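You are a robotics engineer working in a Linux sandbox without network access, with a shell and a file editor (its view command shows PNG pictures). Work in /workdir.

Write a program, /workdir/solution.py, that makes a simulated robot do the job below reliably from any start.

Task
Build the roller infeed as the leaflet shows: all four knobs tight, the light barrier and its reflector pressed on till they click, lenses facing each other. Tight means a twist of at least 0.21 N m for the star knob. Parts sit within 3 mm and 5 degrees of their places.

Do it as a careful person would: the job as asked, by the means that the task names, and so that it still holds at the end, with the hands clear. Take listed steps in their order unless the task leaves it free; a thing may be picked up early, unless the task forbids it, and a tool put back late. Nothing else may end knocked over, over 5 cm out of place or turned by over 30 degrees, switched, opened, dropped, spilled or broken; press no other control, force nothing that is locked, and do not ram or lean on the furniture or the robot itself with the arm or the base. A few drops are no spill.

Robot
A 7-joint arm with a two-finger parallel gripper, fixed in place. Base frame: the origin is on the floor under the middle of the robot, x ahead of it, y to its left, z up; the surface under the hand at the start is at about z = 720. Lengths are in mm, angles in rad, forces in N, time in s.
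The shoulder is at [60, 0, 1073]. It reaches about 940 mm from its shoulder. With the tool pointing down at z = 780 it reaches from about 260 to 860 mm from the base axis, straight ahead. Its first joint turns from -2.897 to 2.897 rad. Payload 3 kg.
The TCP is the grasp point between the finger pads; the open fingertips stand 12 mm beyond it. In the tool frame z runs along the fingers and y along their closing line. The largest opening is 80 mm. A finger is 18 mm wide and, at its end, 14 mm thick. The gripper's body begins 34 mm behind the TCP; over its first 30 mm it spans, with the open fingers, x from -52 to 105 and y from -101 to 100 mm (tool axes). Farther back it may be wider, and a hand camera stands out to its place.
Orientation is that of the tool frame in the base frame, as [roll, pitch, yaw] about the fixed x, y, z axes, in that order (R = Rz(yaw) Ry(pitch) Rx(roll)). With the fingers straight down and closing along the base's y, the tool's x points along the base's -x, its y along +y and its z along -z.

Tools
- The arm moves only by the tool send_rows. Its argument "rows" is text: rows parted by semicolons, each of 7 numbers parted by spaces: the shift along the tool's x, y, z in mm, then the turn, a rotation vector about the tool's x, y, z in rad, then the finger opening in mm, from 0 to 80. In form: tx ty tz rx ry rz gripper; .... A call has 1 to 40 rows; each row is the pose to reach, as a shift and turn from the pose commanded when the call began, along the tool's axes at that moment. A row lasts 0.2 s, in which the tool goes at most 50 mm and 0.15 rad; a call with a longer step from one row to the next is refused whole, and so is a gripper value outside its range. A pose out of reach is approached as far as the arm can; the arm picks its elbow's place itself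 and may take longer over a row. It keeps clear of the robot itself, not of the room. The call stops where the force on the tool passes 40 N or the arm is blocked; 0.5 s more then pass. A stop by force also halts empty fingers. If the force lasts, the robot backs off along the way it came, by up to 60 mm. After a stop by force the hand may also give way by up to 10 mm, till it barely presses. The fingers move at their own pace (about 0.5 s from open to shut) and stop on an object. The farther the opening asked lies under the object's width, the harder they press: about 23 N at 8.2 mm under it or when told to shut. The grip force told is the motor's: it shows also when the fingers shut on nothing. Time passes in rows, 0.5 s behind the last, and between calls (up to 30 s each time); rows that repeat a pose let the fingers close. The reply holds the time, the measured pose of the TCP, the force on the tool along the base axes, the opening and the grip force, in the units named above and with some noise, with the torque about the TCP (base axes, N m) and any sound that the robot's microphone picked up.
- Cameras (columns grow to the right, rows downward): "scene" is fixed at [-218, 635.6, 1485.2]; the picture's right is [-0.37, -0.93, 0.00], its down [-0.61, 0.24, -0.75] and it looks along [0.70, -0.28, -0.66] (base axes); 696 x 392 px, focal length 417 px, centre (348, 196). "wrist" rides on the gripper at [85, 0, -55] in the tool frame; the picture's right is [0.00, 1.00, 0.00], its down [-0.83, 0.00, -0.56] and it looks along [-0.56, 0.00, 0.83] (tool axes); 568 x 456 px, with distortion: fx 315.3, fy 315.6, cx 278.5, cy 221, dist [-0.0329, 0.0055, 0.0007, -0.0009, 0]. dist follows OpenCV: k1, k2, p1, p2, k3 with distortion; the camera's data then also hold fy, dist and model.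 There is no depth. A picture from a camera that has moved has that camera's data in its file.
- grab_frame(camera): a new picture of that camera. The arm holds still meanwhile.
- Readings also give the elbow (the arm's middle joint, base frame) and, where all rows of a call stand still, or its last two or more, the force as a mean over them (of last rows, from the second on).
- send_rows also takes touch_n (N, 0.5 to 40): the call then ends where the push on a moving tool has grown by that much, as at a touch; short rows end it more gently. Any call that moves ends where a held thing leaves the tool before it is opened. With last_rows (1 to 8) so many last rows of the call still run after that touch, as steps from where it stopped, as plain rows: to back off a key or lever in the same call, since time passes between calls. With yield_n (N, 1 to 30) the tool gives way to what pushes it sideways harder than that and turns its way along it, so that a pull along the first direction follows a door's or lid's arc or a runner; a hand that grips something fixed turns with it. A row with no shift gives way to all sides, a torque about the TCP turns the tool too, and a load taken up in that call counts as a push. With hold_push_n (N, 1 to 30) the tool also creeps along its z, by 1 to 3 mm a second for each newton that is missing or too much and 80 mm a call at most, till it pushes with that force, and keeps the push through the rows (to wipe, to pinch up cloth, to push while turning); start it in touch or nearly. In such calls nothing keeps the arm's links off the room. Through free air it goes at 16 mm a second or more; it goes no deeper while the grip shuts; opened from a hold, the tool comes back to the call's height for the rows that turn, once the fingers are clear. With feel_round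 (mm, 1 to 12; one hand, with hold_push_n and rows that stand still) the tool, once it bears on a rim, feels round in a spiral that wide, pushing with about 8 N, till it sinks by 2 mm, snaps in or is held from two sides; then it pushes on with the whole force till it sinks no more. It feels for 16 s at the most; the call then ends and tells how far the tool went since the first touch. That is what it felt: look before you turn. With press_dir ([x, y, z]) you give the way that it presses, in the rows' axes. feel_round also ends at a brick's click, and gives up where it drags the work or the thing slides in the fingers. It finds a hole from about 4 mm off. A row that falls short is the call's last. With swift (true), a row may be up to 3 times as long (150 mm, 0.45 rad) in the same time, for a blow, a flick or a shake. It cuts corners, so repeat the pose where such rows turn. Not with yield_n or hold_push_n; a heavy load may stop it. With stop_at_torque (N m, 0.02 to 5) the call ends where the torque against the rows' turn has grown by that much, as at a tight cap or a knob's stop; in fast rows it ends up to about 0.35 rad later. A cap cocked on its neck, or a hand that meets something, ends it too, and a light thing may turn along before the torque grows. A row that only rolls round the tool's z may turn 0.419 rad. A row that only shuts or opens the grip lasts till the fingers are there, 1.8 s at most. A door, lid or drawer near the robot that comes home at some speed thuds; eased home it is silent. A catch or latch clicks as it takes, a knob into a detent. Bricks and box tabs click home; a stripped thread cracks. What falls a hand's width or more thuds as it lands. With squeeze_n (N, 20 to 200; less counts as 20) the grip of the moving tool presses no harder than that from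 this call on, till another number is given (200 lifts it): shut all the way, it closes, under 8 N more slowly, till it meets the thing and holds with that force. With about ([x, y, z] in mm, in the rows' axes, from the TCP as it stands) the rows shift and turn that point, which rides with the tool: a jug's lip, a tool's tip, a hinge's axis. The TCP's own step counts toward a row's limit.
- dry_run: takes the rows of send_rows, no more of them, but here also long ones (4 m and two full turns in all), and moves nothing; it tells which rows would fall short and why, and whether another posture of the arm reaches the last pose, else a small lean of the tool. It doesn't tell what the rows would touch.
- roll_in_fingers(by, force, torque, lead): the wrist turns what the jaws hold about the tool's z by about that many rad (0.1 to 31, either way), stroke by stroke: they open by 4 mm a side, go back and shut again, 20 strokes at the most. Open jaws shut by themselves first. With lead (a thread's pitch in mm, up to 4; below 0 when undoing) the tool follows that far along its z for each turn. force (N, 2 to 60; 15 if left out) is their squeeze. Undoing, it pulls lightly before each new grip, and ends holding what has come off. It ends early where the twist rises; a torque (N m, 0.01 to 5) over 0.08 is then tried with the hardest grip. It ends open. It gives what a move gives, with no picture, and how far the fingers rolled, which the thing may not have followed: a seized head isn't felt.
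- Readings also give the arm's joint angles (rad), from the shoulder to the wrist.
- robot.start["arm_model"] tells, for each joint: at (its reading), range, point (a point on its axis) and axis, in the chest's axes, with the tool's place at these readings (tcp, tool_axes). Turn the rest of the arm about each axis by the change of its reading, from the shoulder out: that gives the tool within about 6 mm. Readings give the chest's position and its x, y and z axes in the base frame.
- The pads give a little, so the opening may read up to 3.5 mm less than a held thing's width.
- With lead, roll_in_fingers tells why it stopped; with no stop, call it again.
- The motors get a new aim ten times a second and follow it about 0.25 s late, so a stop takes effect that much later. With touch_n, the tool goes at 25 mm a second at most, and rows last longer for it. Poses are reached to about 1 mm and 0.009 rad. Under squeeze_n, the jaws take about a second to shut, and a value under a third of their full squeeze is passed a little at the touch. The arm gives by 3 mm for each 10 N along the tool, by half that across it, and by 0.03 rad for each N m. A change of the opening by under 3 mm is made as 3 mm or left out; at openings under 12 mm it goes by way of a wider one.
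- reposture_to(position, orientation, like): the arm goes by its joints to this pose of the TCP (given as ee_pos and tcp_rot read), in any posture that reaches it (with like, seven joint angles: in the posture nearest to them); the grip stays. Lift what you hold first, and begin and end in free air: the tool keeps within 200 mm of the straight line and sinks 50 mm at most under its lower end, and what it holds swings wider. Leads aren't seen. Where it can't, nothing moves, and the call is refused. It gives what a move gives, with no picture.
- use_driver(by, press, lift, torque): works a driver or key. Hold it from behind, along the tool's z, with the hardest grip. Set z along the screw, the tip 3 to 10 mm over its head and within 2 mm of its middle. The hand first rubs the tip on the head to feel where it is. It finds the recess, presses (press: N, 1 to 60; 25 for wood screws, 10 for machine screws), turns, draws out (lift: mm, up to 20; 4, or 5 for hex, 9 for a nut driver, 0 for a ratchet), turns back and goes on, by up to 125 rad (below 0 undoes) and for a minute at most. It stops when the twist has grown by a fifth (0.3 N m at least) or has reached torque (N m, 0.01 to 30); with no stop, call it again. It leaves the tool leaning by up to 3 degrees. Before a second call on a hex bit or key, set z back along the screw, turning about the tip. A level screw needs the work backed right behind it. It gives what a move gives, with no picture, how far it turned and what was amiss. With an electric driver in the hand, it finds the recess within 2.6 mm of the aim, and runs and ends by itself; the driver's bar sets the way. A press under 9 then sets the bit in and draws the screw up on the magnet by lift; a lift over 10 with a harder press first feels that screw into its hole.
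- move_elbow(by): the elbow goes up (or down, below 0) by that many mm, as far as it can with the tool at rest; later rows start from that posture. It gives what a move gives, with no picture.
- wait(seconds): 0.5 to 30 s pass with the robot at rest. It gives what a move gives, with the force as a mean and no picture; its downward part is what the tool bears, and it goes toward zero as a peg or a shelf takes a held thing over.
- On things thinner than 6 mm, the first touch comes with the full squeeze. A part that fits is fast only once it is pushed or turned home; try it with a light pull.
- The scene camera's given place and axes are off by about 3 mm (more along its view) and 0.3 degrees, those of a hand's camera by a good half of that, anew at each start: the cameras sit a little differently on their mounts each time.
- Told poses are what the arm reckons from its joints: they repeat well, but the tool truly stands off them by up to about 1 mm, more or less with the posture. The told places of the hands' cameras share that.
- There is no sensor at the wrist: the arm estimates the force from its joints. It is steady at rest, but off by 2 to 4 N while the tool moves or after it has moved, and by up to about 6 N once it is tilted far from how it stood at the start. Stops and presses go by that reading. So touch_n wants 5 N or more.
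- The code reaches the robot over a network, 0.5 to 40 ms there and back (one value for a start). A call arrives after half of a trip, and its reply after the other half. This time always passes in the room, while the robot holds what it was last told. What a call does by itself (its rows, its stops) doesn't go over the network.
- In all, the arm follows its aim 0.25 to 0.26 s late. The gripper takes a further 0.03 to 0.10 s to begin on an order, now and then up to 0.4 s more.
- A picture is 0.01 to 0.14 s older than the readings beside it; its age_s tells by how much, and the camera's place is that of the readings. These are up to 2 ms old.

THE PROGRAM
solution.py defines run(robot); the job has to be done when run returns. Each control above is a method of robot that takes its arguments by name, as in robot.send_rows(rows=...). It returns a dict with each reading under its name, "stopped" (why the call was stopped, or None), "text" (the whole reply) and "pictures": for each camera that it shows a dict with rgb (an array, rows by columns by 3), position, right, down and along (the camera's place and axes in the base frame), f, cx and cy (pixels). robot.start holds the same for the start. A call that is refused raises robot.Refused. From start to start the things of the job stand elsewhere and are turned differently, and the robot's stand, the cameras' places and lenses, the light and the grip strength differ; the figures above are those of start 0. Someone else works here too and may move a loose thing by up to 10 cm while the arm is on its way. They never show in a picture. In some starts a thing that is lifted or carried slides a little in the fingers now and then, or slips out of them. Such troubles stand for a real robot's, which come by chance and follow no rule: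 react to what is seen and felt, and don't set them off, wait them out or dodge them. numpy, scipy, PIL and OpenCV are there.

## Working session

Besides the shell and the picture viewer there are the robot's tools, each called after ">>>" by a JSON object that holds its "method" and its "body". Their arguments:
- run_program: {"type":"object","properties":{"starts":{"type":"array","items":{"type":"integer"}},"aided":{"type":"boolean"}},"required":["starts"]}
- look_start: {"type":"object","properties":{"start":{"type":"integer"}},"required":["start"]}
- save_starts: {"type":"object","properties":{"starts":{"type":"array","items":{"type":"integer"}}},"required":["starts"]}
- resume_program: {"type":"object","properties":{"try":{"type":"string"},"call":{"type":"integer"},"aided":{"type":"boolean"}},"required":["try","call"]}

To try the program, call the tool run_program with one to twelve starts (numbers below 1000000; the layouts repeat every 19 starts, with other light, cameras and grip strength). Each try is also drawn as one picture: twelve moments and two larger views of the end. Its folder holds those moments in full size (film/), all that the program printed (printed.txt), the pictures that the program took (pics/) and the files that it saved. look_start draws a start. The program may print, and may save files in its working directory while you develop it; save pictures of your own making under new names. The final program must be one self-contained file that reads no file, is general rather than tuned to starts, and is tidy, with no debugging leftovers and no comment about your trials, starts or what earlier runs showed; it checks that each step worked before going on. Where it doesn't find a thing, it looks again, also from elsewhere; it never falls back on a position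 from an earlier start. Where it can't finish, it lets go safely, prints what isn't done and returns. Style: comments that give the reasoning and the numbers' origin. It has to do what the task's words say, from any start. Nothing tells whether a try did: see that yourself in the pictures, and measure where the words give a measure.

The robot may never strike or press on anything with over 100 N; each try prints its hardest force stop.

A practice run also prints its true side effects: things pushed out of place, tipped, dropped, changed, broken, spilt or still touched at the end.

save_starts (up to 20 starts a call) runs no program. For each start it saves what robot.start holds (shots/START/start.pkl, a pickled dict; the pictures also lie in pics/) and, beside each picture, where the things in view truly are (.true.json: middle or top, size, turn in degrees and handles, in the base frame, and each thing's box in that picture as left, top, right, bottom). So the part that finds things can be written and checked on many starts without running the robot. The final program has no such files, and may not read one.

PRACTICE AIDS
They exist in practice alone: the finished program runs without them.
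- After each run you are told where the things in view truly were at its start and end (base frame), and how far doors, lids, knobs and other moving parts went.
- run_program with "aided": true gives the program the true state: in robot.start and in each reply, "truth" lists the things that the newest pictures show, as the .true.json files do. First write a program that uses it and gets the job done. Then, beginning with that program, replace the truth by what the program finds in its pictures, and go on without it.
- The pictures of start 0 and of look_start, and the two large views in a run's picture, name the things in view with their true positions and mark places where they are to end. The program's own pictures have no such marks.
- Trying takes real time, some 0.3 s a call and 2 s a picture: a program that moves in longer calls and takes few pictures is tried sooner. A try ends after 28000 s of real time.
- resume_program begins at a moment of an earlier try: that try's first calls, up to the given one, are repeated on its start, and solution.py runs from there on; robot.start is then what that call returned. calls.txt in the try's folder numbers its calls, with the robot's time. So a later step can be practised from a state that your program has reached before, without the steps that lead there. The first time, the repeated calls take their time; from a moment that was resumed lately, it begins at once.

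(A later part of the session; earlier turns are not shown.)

View /workdir/v/a.png

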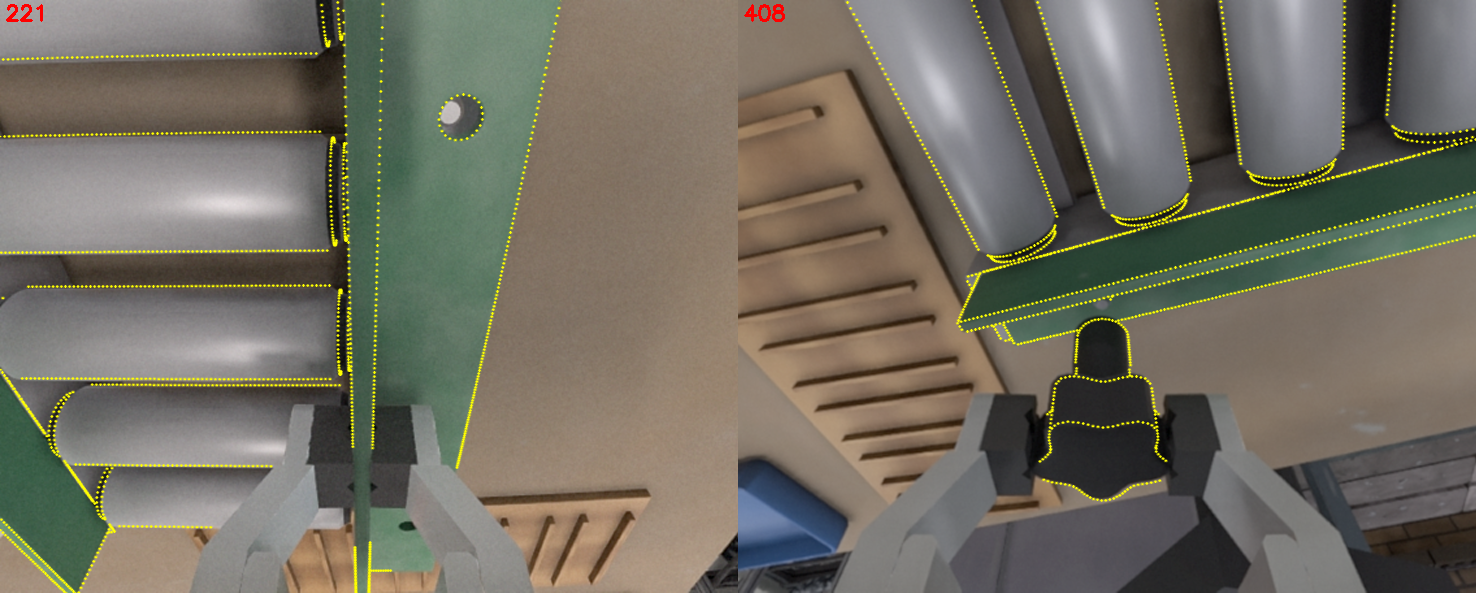

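```bash
cd /workdir && cat src/30_vision.py src/20_shapes.py
```

```text
# ---------------------------------------------------------------------------
# Pictures: projection, colours, and fitting a shape's edges.
# ---------------------------------------------------------------------------

# Ranges of warmth, greenness and lightness (see hues), each taken from the bench top's. That
# cancels a camera's colour cast and exposure. Grey lies 0.3 below the bench in warmth.
COLOURS = {"bench": [((-0.13, 0.38), (-0.07, 0.07), (-0.9, 0.5))],  # with the rollers' board
           "grey": [((-0.55, -0.17), (-0.12, 0.05), (-9, 9))],
           "metal": [((-0.55, -0.2), (-0.12, 0.05), (-0.45, 9))],
           "black": [((-0.6, -0.06), (-0.15, 0.1), (-9, -0.45)),
                     ((-0.6, 0.1), (-0.15, 0.1), (-9, -1.15)),  # too dark to have a hue
                     ((-0.55, -0.2), (-0.12, 0.05), (-9, -0.15))],  # with the lamp's sheen
           "green": [((-9, -0.12), (0.1, 9), (-9, 9))],
           "yellow": [((0.4, 9), (0.17, 9), (-9, 9))],
           "red": [((0.1, 9), (-9, -0.24), (-9, 9))],
           "blue": [((-9, -0.55), (-0.3, 0.12), (-9, 9))]}


def hues(rgb):
    """Warmth, greenness and lightness. As logarithms, the first two don't change in a shadow."""
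    red, green, blue = np.log(cv2.GaussianBlur(rgb, (0, 0), 0.8) + 4).transpose(2, 0, 1)
    return np.dstack([red - blue, green - (red + blue) / 2, (red + green + blue) / 3])


class Camera:
    """What is learnt about a camera: how it truly sits on its mount, and how it shows the bench."""

    def __init__(self):
        self.mount, self.tint = np.eye(4), None

    def learn_tint(self, views):
        """The bench is the common colour that is 0.3 warmer than the common grey."""
        seen = np.concatenate([hues(v.rgb)[::3, ::3, :2].reshape(-1, 2) for v in views])
        counts, warmth = np.histogram(seen[np.abs(seen[:, 1]) < 0.12, 0], 150, (-0.5, 1))
        counts = ndimage.gaussian_filter1d(counts.astype(float), 3)
        self.tint = np.array([warmth[30 + np.argmax(counts[30:] * counts[:-30])], 0])
        for width in (0.12, 0.06, 0.04):
            self.tint = np.median(seen[(np.abs(seen - self.tint) < (0.08, width)).all(1)], axis=0)


def told_pose(picture):
    """The camera's pose as the robot tells it; its axes come rounded."""
    axes = np.c_[picture["right"], picture["down"], picture["along"]]
    return pose(picture["position"], Rotation.from_matrix(axes).as_matrix())


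class View:
    """One picture with its camera's pose and lens, and the hand's pose when it was taken."""

    def __init__(self, picture, camera, tool=None, blinds=()):
        self.rgb = np.asarray(picture["rgb"])[..., :3].astype(np.float32)
        self.size = np.array(self.rgb.shape[1::-1])
        self.focal = np.array([picture["f"], picture.get("fy", picture["f"])])
        self.centre = np.array([picture["cx"], picture["cy"]])
        self.dist = np.asarray(picture.get("dist", np.zeros(5)), float)
        self.told, self.camera, self.tool = told_pose(picture), camera, tool
        self.blinds = list(blinds)  # (shape, pose) of what rides in front of the lens
        red, green, blue = self.rgb.transpose(2, 0, 1)
        # Brightness and two colour differences: linear in the pixels, so blur doesn't move an edge.
        self.tones = np.dstack([(red + green + blue) / 3, red - blue, green - (red + blue) / 2])
        self.shades = {}

    @property
    def pose(self):
        return self.told @ self.camera.mount

    @property
    def eye(self):
        return self.pose[:3, 3]

    def project(self, points):
        """Pixels of points in the base frame (OpenCV's distortion model)."""
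        local = apply(inverse(self.pose), points)
        depth = np.maximum(local[..., 2], 1e-3)
        x, y = (local[..., 0] / depth).clip(-2, 2), (local[..., 1] / depth).clip(-2, 2)
        k1, k2, p1, p2, k3 = self.dist
        r2 = x * x + y * y
        gain = 1 + r2 * (k1 + r2 * (k2 + r2 * k3)) + 2 * (p1 * y + p2 * x)
        return np.stack([x * gain + p2 * r2, y * gain + p1 * r2], -1) * self.focal + self.centre

    def within(self, pixels, margin=3):
        return ((pixels >= margin) & (pixels <= self.size - 1 - margin)).all(-1)

    def hidden(self, points, others=()):
        hit = np.zeros(len(points), bool)
        for shape, T in [*self.blinds, *others]:
            back = inverse(T)
            hit |= shape.hides(apply(back, points), apply(back, self.eye))
        return hit

    def outline(self, *things):
        """The mask that these (shape, pose) fill."""
        mask = np.zeros(self.rgb.shape[:2], np.uint8)
        for shape, T in things:
            for prism in shape.solids:
                rims = self.project(apply(T, np.stack([prism.low, prism.high])))
                low, high = np.round(rims * 8).astype(np.int32)
                walls = np.stack([low, np.roll(low, -1, 0), np.roll(high, -1, 0), high], 1)
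                for face in (low, high, *walls):
                    cv2.fillPoly(mask, [face], 1, shift=3)
        return mask

    def clear(self, others=()):
        """The mask of what is neither a finger nor one of these things."""
        return 1 - cv2.dilate(self.outline(*self.blinds, *others), np.ones((5, 5), np.uint8))

    def shade(self, colour):
        """For each pixel, from 0 to 1, how well it has this colour."""
        if colour not in self.shades:
            seen = hues(self.rgb) - np.r_[self.camera.tint, 0].astype(np.float32)
            bench = (np.abs(seen[..., :2]) < (0.08, 0.04)).all(2)
            seen[..., 2] -= np.median(seen[..., 2][bench] if bench.mean() > 0.01 else seen[..., 2])
            room = [(np.minimum(seen - low, high - seen) / np.float32([0.08, 0.04, 0.2])).min(2)
                    for low, high in np.float32(COLOURS[colour]).transpose(0, 2, 1)]
            self.shades[colour] = (0.5 + np.max(room, axis=0)).clip(0, 1)
        return self.shades[colour]

    def solid(self, colour):
        """Like shade, but a sensor's housing is taken as a whole, with its lens."""
        shade = self.shade(colour)
        if colour in ("red", "blue"):
            shade = shade.copy()
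            for rim in cv2.findContours(np.uint8(shade > 0.5), cv2.RETR_EXTERNAL, cv2.CHAIN_APPROX_SIMPLE)[0]:
                cv2.fillConvexPoly(shade, cv2.convexHull(rim), 1)
        return shade


def sample(image, pixels):
    """Bilinear values of an image at an array of pixel positions."""
    grid = np.asarray(pixels, np.float32)
    flat = grid.reshape(-1, 2)
    rows = np.resize(flat, (-(-len(flat) // 512), 512, 2))  # remap limits a row's length
    values = cv2.remap(image, rows[..., 0], rows[..., 1], cv2.INTER_LINEAR,
                       borderMode=cv2.BORDER_REPLICATE)
    return values.reshape(-1, *image.shape[2:])[:len(flat)].reshape(*grid.shape[:-1], *image.shape[2:])


def edge_matches(view, shape, T, reach, others=(), by_colour=False):
    """Searches across each visible edge of the shape for that edge in the picture.

    Returns the shape's points, the pixels found for them, the edges' normals in the picture,
    and how many points were tried.
    """
    eye = apply(inverse(T), view.eye)
    mm_per_pixel = max(np.linalg.norm(eye - shape.middle), 60) / view.focal[0]
    points, run, out = shape.edge_points(eye, 4 * mm_per_pixel)
    world = apply(T, points)
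    pixels = view.project(world)
    keep = view.within(pixels, reach + 3)
    keep[keep] = ~view.hidden(apply(T, points + 0.6 * out)[keep], others)
    points, run, out, pixels = points[keep], run[keep], out[keep], pixels[keep]
    if not len(points):
        return points, pixels, pixels, 0
    along = unit(view.project(apply(T, points + 0.1 * run)) - pixels)
    normal = along[:, ::-1] * [1, -1]
    outward = ((view.project(apply(T, points + 0.1 * out)) - pixels) * normal).sum(1)
    normal *= np.where(outward < 0, -1, 1)[:, None]
    steps = np.arange(-reach - 3, reach + 3.01, 0.5)
    grid = (pixels[:, None, None] + steps[None, :, None, None] * normal[:, None, None]
            + np.array([-1.0, 0, 1])[None, None, :, None] * along[:, None, None])
    if by_colour:
        # Only the outer outline counts: there the part's colour ends.
        rim = sample(view.outline((shape, T)).astype(np.float32), pixels + 2.5 * normal) < 0.3
        total = np.cumsum(sample(view.solid(shape.colour), grid).mean(2), axis=1)
        strength = (2 * total[:, 5:-7] - total[:, :-12] - total[:, 10:-2]) / 5 * rim[:, None]
        least, tried = 0.3, int(rim.sum())
    else:
        profile = sample(view.tones, grid).mean(2)
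        strength = np.linalg.norm(profile[:, 8:-4] - profile[:, 4:-8], axis=2)
        least, tried = 6.0, len(points)  # grain leaves about 2 grey levels here
    steps = steps[6:-6]
    peak = np.zeros(strength.shape, bool)
    peak[:, 1:-1] = (strength[:, 1:-1] >= strength[:, :-2]) & (strength[:, 1:-1] > strength[:, 2:])
    best = (strength * peak * np.exp(-0.5 * (steps / reach) ** 2)).argmax(1).clip(1, len(steps) - 2)
    row = np.arange(len(best))
    before, top, after = (strength[row, best + k] for k in (-1, 0, 1))
    offset = steps[best] + 0.25 * (after - before) / np.maximum(2 * top - before - after, 1e-6)
    good = peak[row, best] & (top > least)
    return points[good], (pixels + offset[:, None] * normal)[good], normal[good], tried


def settle(residuals, start, spread, scale):
    """Robust Gauss-Newton: least pixel residuals, with each unknown held to 0 +- its spread.

    Errors along one edge go together, so a point counts as if it were good to only 1 px.
    """
    x, spread = np.array(start, float), np.asarray(spread, float)
    probes = np.diag(np.minimum(spread, 1) * 1e-3)
    for _ in range(4):
        r = residuals(x)
        J = np.stack([(residuals(x + h) - r) / h.sum() for h in probes], 1)
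        weight = 1 / (1 + (r / scale) ** 2) ** 2
        normal = J.T @ (J * weight[:, None]) + np.diag(spread ** -2)
        x -= np.linalg.solve(normal, J.T @ (weight * r) + x / spread ** 2)
    return x


def misses(view, T, matches):
    points, pixels, normal, _ = matches
    return ((view.project(apply(T, points)) - pixels) * normal).sum(1)


# The rounds of a fit: how many pixels each searches across an edge, and whether by colour alone.
COARSE = ((16, True), (10, True), (5, True), (3, False), (2, False), (2, False))
FINE = ((6, False), (4, False), (3, False), (2, False), (2, False))
WIDE = ((10, False), *FINE)
Fit = collections.namedtuple("Fit", "pose share tried")


def fit(views, shape, T, spread, pivot=None, rounds=COARSE, others=()):
    """Fits a shape's pose to pictures, from the guess T.

    `spread` says how far the guess may be off (3 shifts, 3 turns) in the axes of `pivot`, by
    default the base's axes at the part's middle.
    """
    pivot = shift(*apply(T, shape.middle)) if pivot is None else pivot
    rest, x = inverse(pivot) @ T, np.zeros(6)
    views = [v for v in views if v.within(v.project(apply(T, shape.probes[1]))).any()]
    if not views:
        return Fit(T, 0.0, 0)

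    def placed(x):
        return pivot @ nudge(x) @ rest

    for reach, by_colour in rounds:
        found = [edge_matches(v, shape, placed(x), reach, others, by_colour) for v in views]

        def residuals(x):
            return np.concatenate([misses(v, placed(x), m) for v, m in zip(views, found)])

        x = settle(residuals, x, spread, 0.6 * reach)
    return agreement(views, shape, placed(x), others)


def agreement(views, shape, T, others=()):
    """The share of the shape's visible edge points that lie on an edge in the pictures, and their number."""
    found = [edge_matches(v, shape, T, 2, others) for v in views]
    tried = sum(m[3] for m in found)
    return Fit(T, sum((np.abs(misses(v, T, m)) < 0.9).sum() for v, m in zip(views, found)) / max(tried, 1), tried)


# ---------------------------------------------------------------------------
# Shapes. Every part is a few prisms, which give its edges, outline and bulk.
# ---------------------------------------------------------------------------

ALONG = {"z": np.eye(4),                         # outline in (x, y)
         "x": pose(axes=np.c_[Y, Z, X]),         # outline in (y, z)
         "y": pose(axes=np.c_[Z, X, Y])}         # outline in (z, x)


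class Prism:
    """An outline drawn out from lo to hi along one of the part's axes.

    `edges` names those worth fitting: the "lo" rim, the "hi" rim and the "side" edges.
    A prism that isn't `solid` (a hole's rim) hides nothing.
    """

    def __init__(self, outline, lo, hi, along="z", edges="lo hi side", solid=True):
        xy = np.asarray(outline, float)
        if cross2(xy, np.roll(xy, -1, 0)).sum() < 0:
            xy = xy[::-1]
        self.xy, self.run = xy, np.roll(xy, -1, 0) - xy
        self.lo, self.hi, self.solid, self.T = lo, hi, solid, ALONG[along]
        count, axes = len(xy), self.T[:3, :3]
        self.low, self.high = (np.c_[xy, np.full(count, h)] @ axes.T for h in (lo, hi))
        side = unit(np.c_[self.run[:, 1], -self.run[:, 0], np.zeros(count)]) @ axes.T
        up, before = np.tile(axes[:, 2], (count, 1)), np.roll(side, 1, 0)
        # Facets that meet at under 45 degrees stand for a curve: they show only as its outline.
        sharp = (side * before).sum(1) < 0.7
        always = np.ones(count, bool)
        kinds = {"lo": (self.low, np.roll(self.low, -1, 0), side, -up, always),
                 "hi": (self.high, np.roll(self.high, -1, 0), side, up, always),
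                 "side": (self.low, self.high, side, before, sharp)}
        self.edges = [kinds[name] for name in edges.split()]

    def covers(self, xy):
        """Whether points lie within the outline (by counting crossings)."""
        rise = xy[:, None, 1] - self.xy[:, 1]
        share = rise / np.where(self.run[:, 1] == 0, 1e-12, self.run[:, 1])
        spans = (rise < 0) != (rise < self.run[:, 1])
        return (spans & (xy[:, None, 0] < self.xy[:, 0] + share * self.run[:, 0])).sum(1) % 2 == 1

    def hides(self, points, eye):
        """Whether the prism stands between the points and the eye."""
        p, d = points @ self.T[:3, :3], (eye - points) @ self.T[:3, :3]
        to = self.xy - p[:, None, :2]
        slant = cross2(d[:, None, :2], self.run) + 1e-12
        t, share = cross2(to, self.run) / slant, cross2(to, d[:, None, :2]) / slant
        height = p[:, None, 2] + t * d[:, None, 2]
        hit = ((t > 0) & (t < 1) & (share >= 0) & (share <= 1)
               & (height > self.lo) & (height < self.hi)).any(1)
        for cap in (self.lo, self.hi):
            t = (cap - p[:, 2]) / (d[:, 2] + 1e-12)
            hit |= (t > 0) & (t < 1) & self.covers(p[:, :2] + t[:, None] * d[:, :2])
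        return hit

    def distance(self, points):
        """Distance from the prism's surface, below zero inside."""
        p = points @ self.T[:3, :3]
        to = p[:, None, :2] - self.xy
        share = np.clip((to * self.run).sum(2) / (self.run ** 2).sum(1), 0, 1)
        across = np.linalg.norm(to - share[..., None] * self.run, axis=2).min(1)
        across = np.where(self.covers(p[:, :2]), -across, across)
        along = np.maximum(self.lo - p[:, 2], p[:, 2] - self.hi)
        outside = np.hypot(np.maximum(across, 0), np.maximum(along, 0))
        return outside + np.minimum(np.maximum(across, along), 0)

    def skin(self, pitch):
        """Points all over the surface, no farther apart than the pitch."""
        rim = np.vstack([spaced(a, a + run, pitch)[:-1] for a, run in zip(self.xy, self.run)])
        cap = np.array(list(itertools.product(*(spaced(a.min(), a.max(), pitch) for a in self.xy.T))))
        cap = cap[self.covers(cap)]
        layers = [*((rim, h) for h in spaced(self.lo, self.hi, pitch)), (cap, self.lo), (cap, self.hi)]
        return apply(self.T, np.vstack([np.c_[xy, np.full(len(xy), h)] for xy, h in layers]))


def rectangle(a0, a1, b0, b1):
    return [(a0, b0), (a1, b0), (a1, b1), (a0, b1)]


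def circle(radius, a=0.0, b=0.0, facets=36):
    angle = np.arange(facets) * 2 * np.pi / facets
    return np.c_[a + radius * np.cos(angle), b + radius * np.sin(angle)]


def box(x0, x1, y0, y1, z0, z1, **options):
    return Prism(rectangle(x0, x1, y0, y1), z0, z1, **options)


class Shape:
    """A part's prisms and the name of its colour (see COLOURS)."""

    def __init__(self, colour, *prisms, middle=None):
        self.colour = colour
        self.solids = [p for p in prisms if p.solid]
        self.corners = np.vstack([np.r_[p.low, p.high] for p in self.solids])
        self.middle = (self.corners.min(0) + self.corners.max(0)) / 2 if middle is None else np.array(middle)
        self.radius = np.linalg.norm(self.corners - self.middle, axis=1).max()
        groups = [group for p in prisms for group in p.edges]
        self.edges = [np.concatenate(column) for column in zip(*groups)]

    def hides(self, points, eye):
        hit = np.zeros(len(points), bool)
        ray = unit(eye - points)
        near = np.linalg.norm(np.cross(self.middle - points, ray), axis=1) < self.radius
        for prism in self.solids if near.any() else ():
            hit[near] |= prism.hides(points[near], eye)
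        return hit

    def distance(self, points):
        return np.min([p.distance(points) for p in self.solids], axis=0)

    def apart(self, T, U):
        """How far the shape at T sticks out of the shape at U."""
        return self.distance(apply(inverse(U) @ T, self.corners[::len(self.corners) // 48 + 1])).max()

    def overlaps(self, T, other, U, share=0.12):
        """Whether the shape at T has that share of its bulk in common with another at U."""
        points = apply(inverse(U) @ T, self.probes[0])
        near = ((points > other.corners.min(0) - 1) & (points < other.corners.max(0) + 1)).all(1)
        return near.mean() > share and (other.distance(points[near]) < 0.5).sum() > share * len(points)

    @functools.cache
    def skin(self, pitch):
        return np.vstack([p.skin(pitch) for p in self.solids])

    def probes(self):
        """Random points in the shape and in a shell round it, to compare with what is seen."""
        low, high = self.corners.min(0) - 8, self.corners.max(0) + 8
        points = np.random.default_rng(0).uniform(low, high, (6000, 3))
        distance = self.distance(points)
        return points[distance < -0.5][:80], points[(distance > 3) & (distance < 8)][:160]

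    def edge_points(self, eye, step):
        """Points on the edges that the eye sees, with each edge's direction and outward side."""
        a, b, one, other, sharp = self.edges
        sees_one, sees_other = (((eye - a) * n).sum(1) > 0 for n in (one, other))
        keep = (sees_one != sees_other) | (sees_one & sharp)
        a, run, out = a[keep], (b - a)[keep], unit(one + other)[keep]
        # Even spacing along all the edges, end to end.
        length = np.linalg.norm(run, axis=1)
        ends = np.cumsum(length)
        at = np.arange(step / 2, ends[-1], step) if len(ends) else np.zeros(0)
        k = np.searchsorted(ends, at)
        back = ends[k] - at
        points = a[k] + run[k] * (1 - back / length[k])[:, None]
        # Corners are rounded in the pictures: stay off the ends of straight edges.
        margin = np.where(length[k] > 5, np.minimum(step / 2, length[k] / 4), 0)
        good = (back >= margin) & (length[k] - back >= margin)
        good &= ~self.hides(points + 0.15 * out[k], eye)
        return points[good], unit(run[k])[good], out[k][good]
```

```bash
cd /workdir && cat src/25_parts.py src/35_search.py
```

```text
# ---------------------------------------------------------------------------
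# The kit. Its sizes come from fitting these shapes to close wrist pictures;
# where each part goes is what the leaflet shows.
# ---------------------------------------------------------------------------

# The frame: origin on the bench under its middle, x toward the end stop, -y the label's side.
BEAM_TOP = 46.0
SLOTS = -133.0 + 47.0 * np.arange(6)
GROOVE = 141.0
STUDS = [(x, y) for y in (77.0, -77.0) for x in (-109.5, 31.5)]
PEG_X, PEG_Y = 118.0, 79.0  # the square peg is at -y, the flat one at +y
LENS_HEIGHT = 29.0  # over the foot of the light barrier and of the reflector


def frame_shape():
    inner, outer, end, notch_end = 58.1, 89.75, 154.85, 67.55
    beam = [(end, inner), (end, outer), (-end, outer), (-end, inner)]
    for x, half in [*((x, 4.75) for x in SLOTS), (GROOVE, 3.7)]:
        beam += [(x - half, inner), (x - half, notch_end), (x + half, notch_end), (x + half, inner)]
    beams = [Prism(np.array(beam) * [1, side], 0, BEAM_TOP, edges="hi") for side in (1, -1)]
    bars = [box(x - 15, x + 15, -inner, inner, 0, 10, edges="") for x in (-130, 0, 135)]
    studs = [Prism(circle(3, x, y, 12), BEAM_TOP, BEAM_TOP + 10.5, edges="") for x, y in STUDS]
    pegs = [box(PEG_X - a, PEG_X + a, y - b, y + b, BEAM_TOP, BEAM_TOP + 11, edges="")
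            for y, a, b in ((-PEG_Y, 4.6, 4.6), (PEG_Y, 9, 2.5))]
    return Shape("metal", *beams, *bars, *studs, *pegs)


FRAME = frame_shape()

# How a part can lie on the bench, and how often it must then be set down anew before the hand
# can take it the way that it is mounted.
Rest = collections.namedtuple("Rest", "pose stops")
# The middle between the pads, the line along which the jaws close, the width there, a cost for
# choosing it, and by how much the TCP may stay short of that middle. The fingertips must get
# well past the middle of what is round.
Pinch = collections.namedtuple("Pinch", "point across width cost shorts", defaults=[range(0, 13, 2)])


class Kind:
    """A kind of part. Its own z points up once it is mounted.

    rests:  (rotation vector, stops) for each way to lie, and optionally the height of what it lies on
    twins:  rotation vectors that leave the part as it is
    alike:  more that leave only its outline as it is
    lean:   how far the tool may lean while it mounts the part
    rise:   how far over its seat the part is clear of the frame
    slants: angles by which the jaws may come askew, to reach farther; the part tips to meet the pads
    """

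    def __init__(self, name, count, shape, rests, pinches, lean, rise, twins=(), alike=(), slants=()):
        self.name, self.count, self.shape, self.lean, self.rise = name, count, shape, lean, rise
        self.slants = [0, *slants, *(-angle for angle in slants)]
        self.pinches = [Pinch(*p) for p in pinches]
        self.twins = [turned_about(np.eye(4), shape.middle, v) for v in (0 * Z, *twins)]
        self.alike = self.twins + [turned_about(np.eye(4), shape.middle, v) for v in alike]
        self.rests, self.looks = [], []
        for vector, stops, *raised in rests:
            T = turn(vector) @ shift(*-shape.middle)
            T = shift(z=sum(raised) - apply(T, shape.corners)[:, 2].min()) @ T
            if not raised:
                self.rests.append(Rest(T, stops))
            if not any(np.allclose((T @ a)[2], U[2]) for a in self.alike for U in self.looks):
                self.looks.append(T)

    def snapped(self, T):
        """The pose T made level, if it is nearly one of the ways to lie; and whether it is."""
        if self is ROLLER:  # its spin means nothing: take the one with x level
            across = unit(np.cross(T[:3, 1], Z))
            T = pose(T[:3, 3], np.c_[across, T[:3, 1], np.cross(across, T[:3, 1])])
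        middle, best = apply(T, self.shape.middle), (1.0, T)
        for rest, a in itertools.product(self.looks, self.alike):
            up = T[:3, :3] @ (rest @ a)[2, :3]
            tilt, drop = angle_between(up, Z), middle[2] - TABLE - apply(rest, self.shape.middle)[2]
            if np.hypot(tilt / 0.1, drop / 6) < best[0]:
                U = shift(z=-drop) @ turned_about(T, middle, unit(np.cross(up, Z)) * tilt)
                best = (np.hypot(tilt / 0.1, drop / 6), U)
        return best[1], best[0] < 1


def star_outline():
    angle = np.arange(40) * 2 * np.pi / 40
    return (14.3 + 2.15 * np.cos(5 * angle))[:, None] * np.c_[-np.sin(angle), np.cos(angle)]


def sensor_kind(name, colour, width, depth):
    """A box that looks along its +y and has its socket in its foot."""
    return Kind(name, 1, Shape(colour, box(-width / 2, width / 2, -depth / 2, depth / 2, 0, 41.5)),
                rests=[(0 * X, 0), *((QUARTER * v, 1) for v in (X, -X, Y, -Y)), (HALF * X, 2)],
                pinches=[*(((0, 0, z), across, w, cost + (z < 20))
                           for z in (33.5, 8) for across, w, cost in ((X, width, 0), (Y, depth, 0.5))),
                         ((0, 0, 20.75), Z, 41.5, 1)],
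                lean=0.1, rise=11, alike=HALF * np.eye(3))


# Origin at its middle, y along the axle. On their board the rollers lie 6 mm higher, and the
# fingertips clear its ribs with the TCP 4 mm over the axle.
ROLLER = Kind("roller", 6,
              Shape("grey", Prism(circle(15), -51, 51, "y", "side"), Prism(circle(13.6), -52.4, 52.4, "y", "lo hi"),
                    Prism(circle(12.4), -55.3, 55.3, "y", "lo hi"), Prism(circle(3.9, facets=24), -66, 66, "y")),
              rests=[(0 * X, 0), (0 * X, 0, 6)],
              pinches=[*(((0, y, 0), X, 30, abs(y) / 30, (4, 6, 8)) for y in (0, 22, -22, 44, -44)),
                       *(((0, y, 0), X, 7.8, 6, (0, 2, 4, 6, 8)) for y in (65, -65))],
              lean=0.6, rise=24, twins=[HALF * Z], slants=(0.15, 0.25, 0.33))
# The others have their origin under the middle of the face that they stand on when mounted.
STOP = Kind("end stop", 1,
            Shape("yellow", Prism([(8.9, 56), (3, 56), (3, 66.6), (-3, 66.6), (-3, 56), (-8.9, 56), (-8.9, -56),
                                   (-3, -56), (-3, -66.6), (3, -66.6), (3, -56), (8.9, -56)], 0, 64.8)),
            rests=[(0 * X, 0), (QUARTER * X, 1), (QUARTER * Y, 2)],
            pinches=[*(((0, y, z), X, 17.8, abs(y) / 60) for y in (0, 22, -22, 44, -44) for z in (53, 12)),
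                     *(((0, y, 32.5), Z, 65, 1) for y in (0, 42, -42))],
            lean=0.6, rise=34, twins=HALF * np.eye(3), slants=(0.22, 0.44))
# An angle along x with its upright flange at -y, and two holes for the studs.
RAIL = Kind("guide rail", 2,
            Shape("green", Prism([(-16, 0), (16, 0), (16, 3.7), (-12, 3.7), (-12, 27.9), (-16, 27.9)],
                                 -109.8, 109.8, "x"),
                  *(Prism(circle(3.8, x, 3, 16), 0, 3.7, edges="hi", solid=False) for x in (-70.7, 70.7))),
            rests=[(0 * X, 0), (QUARTER * Y, 1), (-QUARTER * Y, 1), (QUARTER * X, 2)],
            pinches=[((x, *point), across, 4, abs(x) / 40) for x in (0, 30, -30, 85, -85)
                     for point, across in (((-14, 20), Y), ((8, 2), Z))],
            lean=0.45, rise=11)
# It lies on two lobes of its star, level or with its stem on the bench too. Jaws that close
# square to a lobe meet it evenly from both sides.
KNOB = Kind("star knob", 4,
            Shape("black", Prism(circle(7.8), 0, 12, edges="lo side"), Prism(circle(7.4), 12, 28.8, edges="side"),
                  Prism(star_outline(), 28.8, 41.4), middle=(0, 0, 20.7)),
            rests=[(0 * X, 0), (QUARTER * X, 1), ((QUARTER - 0.21) * X, 1), (HALF * X, 2)],
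            pinches=[*(((0, 0, z), turn(Z * k * HALF / 5)[:3, 0], width, cost, range(least, 9, 2))
                       for z, width, cost, least in ((35, 31, 0, 4), (8, 15.6, 1, 0)) for k in range(5)),
                     ((0, 0, 20.7), Z, 41.4, 1)],
            lean=0.1, rise=7, twins=[Z * k * 2 * HALF / 5 for k in range(1, 5)])
REFLECTOR = sensor_kind("reflector", "red", 25.7, 15.6)
BARRIER = sensor_kind("light barrier", "blue", 25.7, 19.5)
KINDS = (ROLLER, STOP, RAIL, KNOB, REFLECTOR, BARRIER)

# The seats in the frame's axes, in the leaflet's order. The rails' flanges face the rollers, and
# the lenses face each other.
Seat = collections.namedtuple("Seat", "kind pose")
SEATS = [*(Seat(ROLLER, shift(x, 0, 37)) for x in SLOTS),
         Seat(STOP, shift(GROOVE, 0, 12)),
         Seat(RAIL, shift(-39, 74, BEAM_TOP)),
         Seat(RAIL, shift(-39, -74, BEAM_TOP) @ turn(HALF * Z)),
         *(Seat(KNOB, shift(x, y, BEAM_TOP + 4)) for x, y in STUDS),
         Seat(REFLECTOR, shift(PEG_X, PEG_Y, BEAM_TOP) @ turn(HALF * Z)),
         Seat(BARRIER, shift(PEG_X, -PEG_Y, BEAM_TOP))]


# ---------------------------------------------------------------------------
# Searching for a part whose pose isn't known.
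# ---------------------------------------------------------------------------

class Volume:
    """A box of cells over the bench, each with the share of the views that show a colour there.

    Things already known say nothing, for or against, about the cells in line with them.
    """

    def __init__(self, views, colour, region, cell, known=()):
        self.origin, size = region
        self.cell, self.corner = cell, np.array([-size[0] / 2, -size[1] / 2, cell / 2])
        self.count = (np.array(size) // cell).astype(int)
        points = apply(self.origin, self.corner + cell * np.indices(self.count).reshape(3, -1).T)
        votes, voters = np.zeros((2, len(points)))
        for view in views:
            pixels = view.project(points)
            inside = view.within(pixels)
            if inside.any():
                clear = view.clear(known).astype(np.float32)
                seen = sample(np.dstack([view.solid(colour) * clear, clear]), pixels[inside])
                votes[inside] += seen[:, 0]
                voters[inside] += seen[:, 1]
        # A cell that no view shows counts as half filled.
        self.filled = (((votes + 0.1) / (voters + 0.2)) ** 2).reshape(self.count)

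    def peaks(self, height, most):
        """Places at that height which are fuller than their surroundings."""
        layer = self.filled[..., int(min(height // self.cell, self.count[2] - 1))]
        spot = ndimage.gaussian_filter(layer, 6 / self.cell) - ndimage.gaussian_filter(layer, 22 / self.cell)
        found = np.argwhere((spot == ndimage.maximum_filter(spot, 5)) & (spot > 0.08))
        found = found[np.argsort(-spot[tuple(found.T)])[:most]]
        return np.c_[self.corner[:2] + self.cell * found, np.full(len(found), height)]

    def score(self, shape, axes, middles):
        """How full each pose of the shape is, less how full the shell round it is.

        The shell counts half, as the cells behind a part look full too.
        """
        means = []
        for probes in shape.probes:
            points = (probes - shape.middle) @ axes.transpose(0, 2, 1) + middles[:, None]
            index = np.rint((points - self.corner) / self.cell).astype(int).clip(0, self.count - 1)
            filled = self.filled[index[..., 0], index[..., 1], index[..., 2]]
            means.append(np.where(points[..., 2] > -2, filled, 0).mean(1))
        return means[0] - means[1] / 2

    def search(self, shape, rests, anchor=None):
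        """Likely (score, pose) of a shape, the best first: lying in one of these ways or, with none, anyhow.

        Its anchor is tried on every peak at many turns. The best turn of each sector then climbs
        by steps along and about the shape's own axes.
        """
        lever = shape.middle - (shape.probes[0].mean(0) if anchor is None else anchor)
        if rests:
            yaws = Rotation.from_rotvec(np.outer(np.radians(np.arange(0, 360, 7.5)), Z)).as_matrix()
            tries = [((yaws @ rest[:3, :3]).reshape(8, -1, 3, 3), place) for rest in rests
                     for place in self.peaks(apply(rest, shape.middle - lever)[2], 40)]
        else:
            jitter = Rotation.from_rotvec(np.random.default_rng(0).uniform(-0.7, 0.7, (16, 3))).as_matrix()
            sectors = Rotation.create_group("O").as_matrix()[:, None] @ jitter
            tries = [(sectors, place) for height in range(10, self.cell * self.count[2], 12)
                     for place in self.peaks(height, 5)]
        if not tries:
            return []
        axes, middles = [], []
        for sectors, place in tries:
            turns = sectors.reshape(-1, 3, 3)
            scores = self.score(shape, turns, place + turns @ lever).reshape(len(sectors), -1)
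            axes += list(sectors[np.arange(len(sectors)), scores.argmax(1)])
            middles += [place] * len(sectors)
        axes = np.array(axes)
        middles = middles + axes @ lever
        scores = self.score(shape, axes, middles)
        for size in np.geomspace(max(shape.radius / 3, 8), 1.5, 10):
            for move in np.r_[np.eye(6), -np.eye(6)] * size:
                shifts, turns = axes @ move[:3], axes @ move[3:] / shape.radius
                if rests:
                    shifts, turns = shifts * (X + Y), turns * Z
                k = np.flatnonzero(np.linalg.norm(shifts + turns * shape.radius, axis=1) > size / 2)
                if len(k):
                    tried = Rotation.from_rotvec(turns[k]).as_matrix() @ axes[k], middles[k] + shifts[k]
                    new = self.score(shape, *tried)
                    up = new > scores[k]
                    axes[k[up]], middles[k[up]], scores[k[up]] = tried[0][up], tried[1][up], new[up]
            keep = np.argsort(-scores)[:max(len(scores) * 2 // 3, 250)]
            axes, middles, scores = axes[keep], middles[keep], scores[keep]
        return [(score, self.origin @ pose(middle - turned @ shape.middle, turned))
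                for score, turned, middle in zip(scores, axes, middles) if score > 0.25]


def rivals(shape, scored, places, ways):
    """Sorts poses into groups that claim the same place, each with its few different attitudes."""
    groups, tops = [], []
    for score, T in scored:
        k = next((k for k, group in enumerate(groups) if shape.overlaps(T, shape, group[0])), None)
        if k is None and len(groups) < places:
            groups.append([T])
            tops.append(score)
        elif k is not None and len(groups[k]) < ways and score > 0.65 * tops[k]:
            moved = [shift(*apply(U, shape.middle) - apply(T, shape.middle)) @ T for U in groups[k]]
            if all(shape.apart(M, U) > min(0.09 * shape.radius, 4.5) for M, U in zip(moved, groups[k])):
                groups[k].append(T)
    return groups


LYING = (8, 8, 4, 0.01, 0.01, 0.3)  # how far a guess may be off for a part on the bench
ANYHOW = (8, 8, 8, 0.3, 0.3, 0.3)
# True fits put 0.7 to 1.0 of their edge points on an edge; look-alikes reach about 0.6.
GOOD, SURE = 0.55, 0.7


def locate(views, kind, region, known, most, anyhow=False):
    """Up to so many poses of parts of this kind in the region, other than the known things."""
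    shape = kind.shape
    volume = Volume(views, shape.colour, region, 3 if anyhow else 4, known)
    found = []
    for group in rivals(shape, volume.search(shape, None if anyhow else kind.looks), most + 3, 12 if anyhow else 6):
        fits = [fit(views, shape, T, ANYHOW if anyhow else LYING, others=known) for T in group]
        fits = [f for f in fits if f.tried > 55 and credible(views, shape, f, known)]
        if fits:
            found.append(max(fits, key=lambda f: f.share))
        if sum(f.share > SURE for f in distinct(shape, found)) >= most:
            break
    return distinct(shape, found)[:most]


def credible(views, shape, found, known):
    """Whether a fit lies on edges, has the right colour and keeps out of the known things."""
    return (found.share > GOOD and coloured(views, shape, found.pose, known) > 0.5
            and not any(shape.overlaps(found.pose, *thing, share=0.25) for thing in known))


def distinct(shape, fits):
    """The fits, the best first, without those that overlap a better one."""
    kept = []
    for f in sorted(fits, key=lambda f: -f.share):
        if not any(shape.overlaps(f.pose, shape, other.pose) for other in kept):
            kept.append(f)
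    return kept


def coloured(views, shape, T, others=()):
    """The share of the shape's visible bulk that has its colour in the pictures."""
    points, seen = apply(T, shape.probes[0]), [np.zeros(1)]
    for view in views:
        pixels = view.project(points)
        shown = view.within(pixels) & ~view.hidden(points, others)
        if shown.any():
            seen.append(sample(view.solid(shape.colour), pixels[shown]))
    return np.concatenate(seen).mean()


def locate_frame(views, region, cell):
    """The frame's best fit, or None. Its two ends differ only in the notches, so both are tried."""
    poses = Volume(views, FRAME.colour, region, cell).search(FRAME, [np.eye(4)], anchor=np.array([0, 74, 30]))

    def best(guesses):
        return max((fit(views, FRAME, T, (15, 15, 1, 0.003, 0.003, 0.1), rounds=WIDE) for T in guesses),
                   key=lambda f: f.share ** 3 * f.tried)

    if not poses:
        return None
    rough = best(T for group in rivals(FRAME, poses, 4, 3) for T in group).pose
    found = best(rough @ shift(x) @ turn(Z * a) for x in np.arange(-60, 61, 15) for a in (0, HALF))
    return found if found.share > GOOD and found.tried > 90 else None


def calibrate(far, near, camera, frame):
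    """Finds how the camera sits on its mount, together with the frame's pose, from views all round.

    The spreads are the task's: 3 mm and 0.3 degrees for a camera, 1 mm for the arm's height. The
    far views lead, as the same error is fewer pixels there.
    """
    def placed(x):
        camera.mount = nudge(x[6:])
        return level(frame) @ nudge(x[:6])

    def residuals(x):
        T = placed(x)
        return np.concatenate([misses(v, T, m) for v, m in zip(views, found)])

    spread = np.array([5, 5, 1, 0.003, 0.003, 0.02, 3, 3, 3, 0.005, 0.005, 0.005])
    for x in [0 * spread, *np.random.default_rng(0).normal(0, spread / 2, (8, 12))]:
        for views, reach in [*((far, r) for r in (8, 5, 3)), *((far + near, r) for r in (8, 5, 3, 2, 2))]:
            found = [edge_matches(v, FRAME, placed(x), reach) for v in views]
            x = settle(residuals, x, spread, 0.6 * reach)
        if agreement(near, FRAME, placed(x)).share > 0.8:
            return placed(x)
    raise Setback("the pictures of the frame don't agree")


def patch(view, T, centre, a, b, others):
    """Pixels of a small rectangle on a part's face, or None if the face is turned away or hidden."""
    steps = np.linspace(-1, 1, 5)
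    points = apply(T, [centre + i * a + j * b for i in steps for j in steps])
    outward = T[:3, :3] @ unit(np.cross(a, b))
    pixels = view.project(points)
    facing = outward @ unit(view.eye - points[12])
    if facing > 0.35 and view.within(pixels).all() and not view.hidden(points + outward, others).any():
        return pixels
    return None


def marks_agree(view, kind, T, others):
    """Whether a picture bears out that a sensor's lens and socket are where this pose has them.

    The lens is the one spot that lacks the housing's colour. The socket is a shaded pit in its end.
    """
    depth, height = kind.shape.corners[:, 1:].max(0)
    for side, z in itertools.product((1, -1), (LENS_HEIGHT, height - LENS_HEIGHT)):
        pixels = patch(view, T, np.array([0, side * depth, z]), 4 * Z * side, 5 * X, others)
        if pixels is not None:
            if (sample(view.shade(kind.shape.colour), pixels).mean() < 0.5) != (side > 0 and z == LENS_HEIGHT):
                return False
    for side, z in ((-1, 0), (1, height)):
        parts = [patch(view, T, np.array([0, y, z]), 3.5 * X * side, w * Y, others)
                 for y, w in ((0, 1.5), (depth - 2.2, 0.6), (2.2 - depth, 0.6))]
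        if all(p is not None for p in parts):
            middle, *rim = (np.log(sample(view.rgb.max(2), p).mean() + 4) for p in parts)
            if (abs(middle - np.mean(rim)) > 0.12) != (side < 0):
                return False
    return True
```

```bash
cd /workdir && grep -H "isn't where it was" runs/*/printed.txt | sort | uniq -c | cut -c1-150; sed -n 284,311p runs/029_start5/log.txt | cut -c1-220
```

```text
      1 runs/025_start19/printed.txt:roller: it isn't where it was
     12 runs/026_start19/printed.txt:star knob: it isn't where it was
      1 runs/029_start11/printed.txt:star knob: the frame isn't where it was
      1 runs/029_start5/printed.txt:guide rail: it isn't where it was
      1 runs/029_start5/printed.txt:guide rail: the frame isn't where it was
 191  347  332 plan [[guide rail@[254.2 267.  734. ]] seat8] -> [guide rail@[254.2 267.  734. ] Move(hold [  0.   -14.    20.     0.     3.14   0.  ] w4 take 20 leave 20 goal [369.32 375.93 765.47  -0.     0.     2.24] l
 191  347  332 plan [[guide rail@[254.2 267.  734. ]] seat8] -> [guide rail@[254.2 267.  734. ] Move(hold [  0.   -14.    20.     0.     3.14   0.  ] w4 take 20 leave 20 goal [369.32 375.93 765.47  -0.     0.     2.24] l
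 192  348  335   . send 9  [301.7, 236.1, 821.9] F [0.3, 0.4, 2.0] Tz 0.1 gap 19.9 q3 0.48 
 192  348  335 travel [[301.43 237.13 822.77  -2.88   0.85   0.51]] -> None  err [ 0.5   0.5   0.5   4.11  4.22 -4.07]
 193  348  336   . repo 1  [301.8, 237.0, 822.9] F [-0.5, 0.5, 1.0] Tz 0.18 gap 19.9 q3 0.27 
 194  348  338   . send 3  [301.7, 236.9, 822.7] F [0.1, 0.0, 0.5] Tz 0.05 gap 80.0 q3 0.27 
 195  349  338 confirm [guide rail@[254.2 266.8 733.9] [v195]] -> True [Fit(0.86/448) Fit(0.85/450)]x6 moved [-0.07  0.11 -0.   -0.    0.    0.  ] truth off [ 0.2 -0.2 -0.1] yaw 147.0 tilt 0
 195  349  338 plan [[guide rail@[254.2 266.8 733.9]] seat8] -> [guide rail@[254.2 266.8 733.9] Move(hold [  0.   -14.    20.     0.     3.14   0.  ] w4 take 20 leave 20 goal [369.32 375.93 765.47  -0.     0.     2.24] l
 196  350  339   . send 4  [261.8, 278.1, 775.1] F [-0.8, 1.2, 0.1] Tz 0.04 gap 19.9 q3 -0.07 
 196  350  339 travel [[261.77 278.63 775.    -3.01   0.88  -0.  ]] -> None  err [ 0.31  0.43 -0.1  -3.6   1.99  3.44]
 197  351  339 confirm [guide rail@[254.2 266.8 733.9] [v195 v197]] -> False [Fit(0.49/789) Fit(0.01/344)]x6 moved [0. 0. 0. 0. 0. 0.] truth off [-46.8 -52.2  -0.1] yaw 144.0 tilt 0
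 198  352  342   . send 6 {'touch_n': 15} [261.4, 278.2, 809.8] F [-0.6, 0.5, 0.4] Tz 0.1 gap 19.9 q3 -0.20 
 199  353  348   . send 25  [237.8, 271.2, 940.4] F [-0.6, 0.1, 0.9] Tz 0.09 gap 19.9 q3 0.02 
 199  353  348 travel [[237.38 271.   940.49  -0.37  -2.82  -0.05]] -> None  err [-0.36  0.31 -0.02 -1.02  4.5   4.5 ]
 200  353  349   . send 3  [237.8, 271.2, 940.4] F [-0.6, 0.2, 1.1] Tz 0.09 gap 80.0 q3 0.02 
 202  355  353   . send 15  [251.3, 250.5, 940.3] F [-0.4, 0.0, 0.3] Tz 0.17 gap 80.0 q3 0.00 
 202  355  353 travel [[250.68 250.03 940.49   1.8   -2.27   0.27]] -> None  err [-0.5  -0.49  0.01 -1.97  4.5   1.23]
 204  356  357   . send 15  [308.5, 256.7, 933.3] F [0.1, 0.0, 0.1] Tz 0.05 gap 80.0 q3 -0.35 
 204  356  357 travel [[308.01 256.5  933.26   3.11  -0.31   0.15]] -> None  err [ 0.45 -0.3  -0.   -4.5  -4.5  -0.73]
 205  356  358   . repo 1  [307.7, 256.5, 933.3] F [-1.4, 0.7, 0.7] Tz 0.14 gap 80.0 q3 -0.02 
 206  358  358 confirm [guide rail@[254.2 266.8 733.9] [v201 v203 v206]] -> False [Fit(0.01/956) Fit(0.01/284)]x6 moved [0. 0. 0. 0. 0. 0.] truth off [-46.8 -52.2  -0.1] yaw 144.0 tilt 0
 206  358  358 confirm [star knob@[417.2 185.5 734.1] [v201 v203]] -> True [Fit(0.93/104) Fit(0.95/57)]x6 moved [-0.19 -0.   -0.57  0.    0.    0.  ] truth off [-0.8  0.5 -0.9] yaw 137.0 tilt 90
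 206  358  358 confirm [star knob@[472.4  96.6 734.1] [v201]] -> True [Fit(0.86/36) Fit(0.84/37)]x6 moved [-0.31  0.    0.11  0.    0.    0.  ] truth off [ 0.4 -0.4 -0.9] yaw 17.0 tilt 90
 206  358  358 review [[v201 v203 v206]] -> None  6
 206  361  358 find_missing [[v201 v203 v206] [[254.21 266.97 720.     0.     0.     0.  ] [480 480 72]]] -> True [Fit(0.96/911) Fit(0.40/842)]x6 missing []; last [('guide rail@[300.7 318.8 734. ]', array([-0.,  0.,  1.]
 206  361  358 search [[254.21 266.97 733.95]] -> None  
 206  361  358 plan [[] seat8] -> None  
 206  361  358 plan [[guide rail@[300.7 318.8 734. ]] seat8] -> [guide rail@[300.7 318.8 734. ] Move(hold [  0.   -14.    24.     0.     3.14   0.  ] w4 take 20 leave 20 goal [369.12 375.58 765.47  -0.     0.     2.24] l
```

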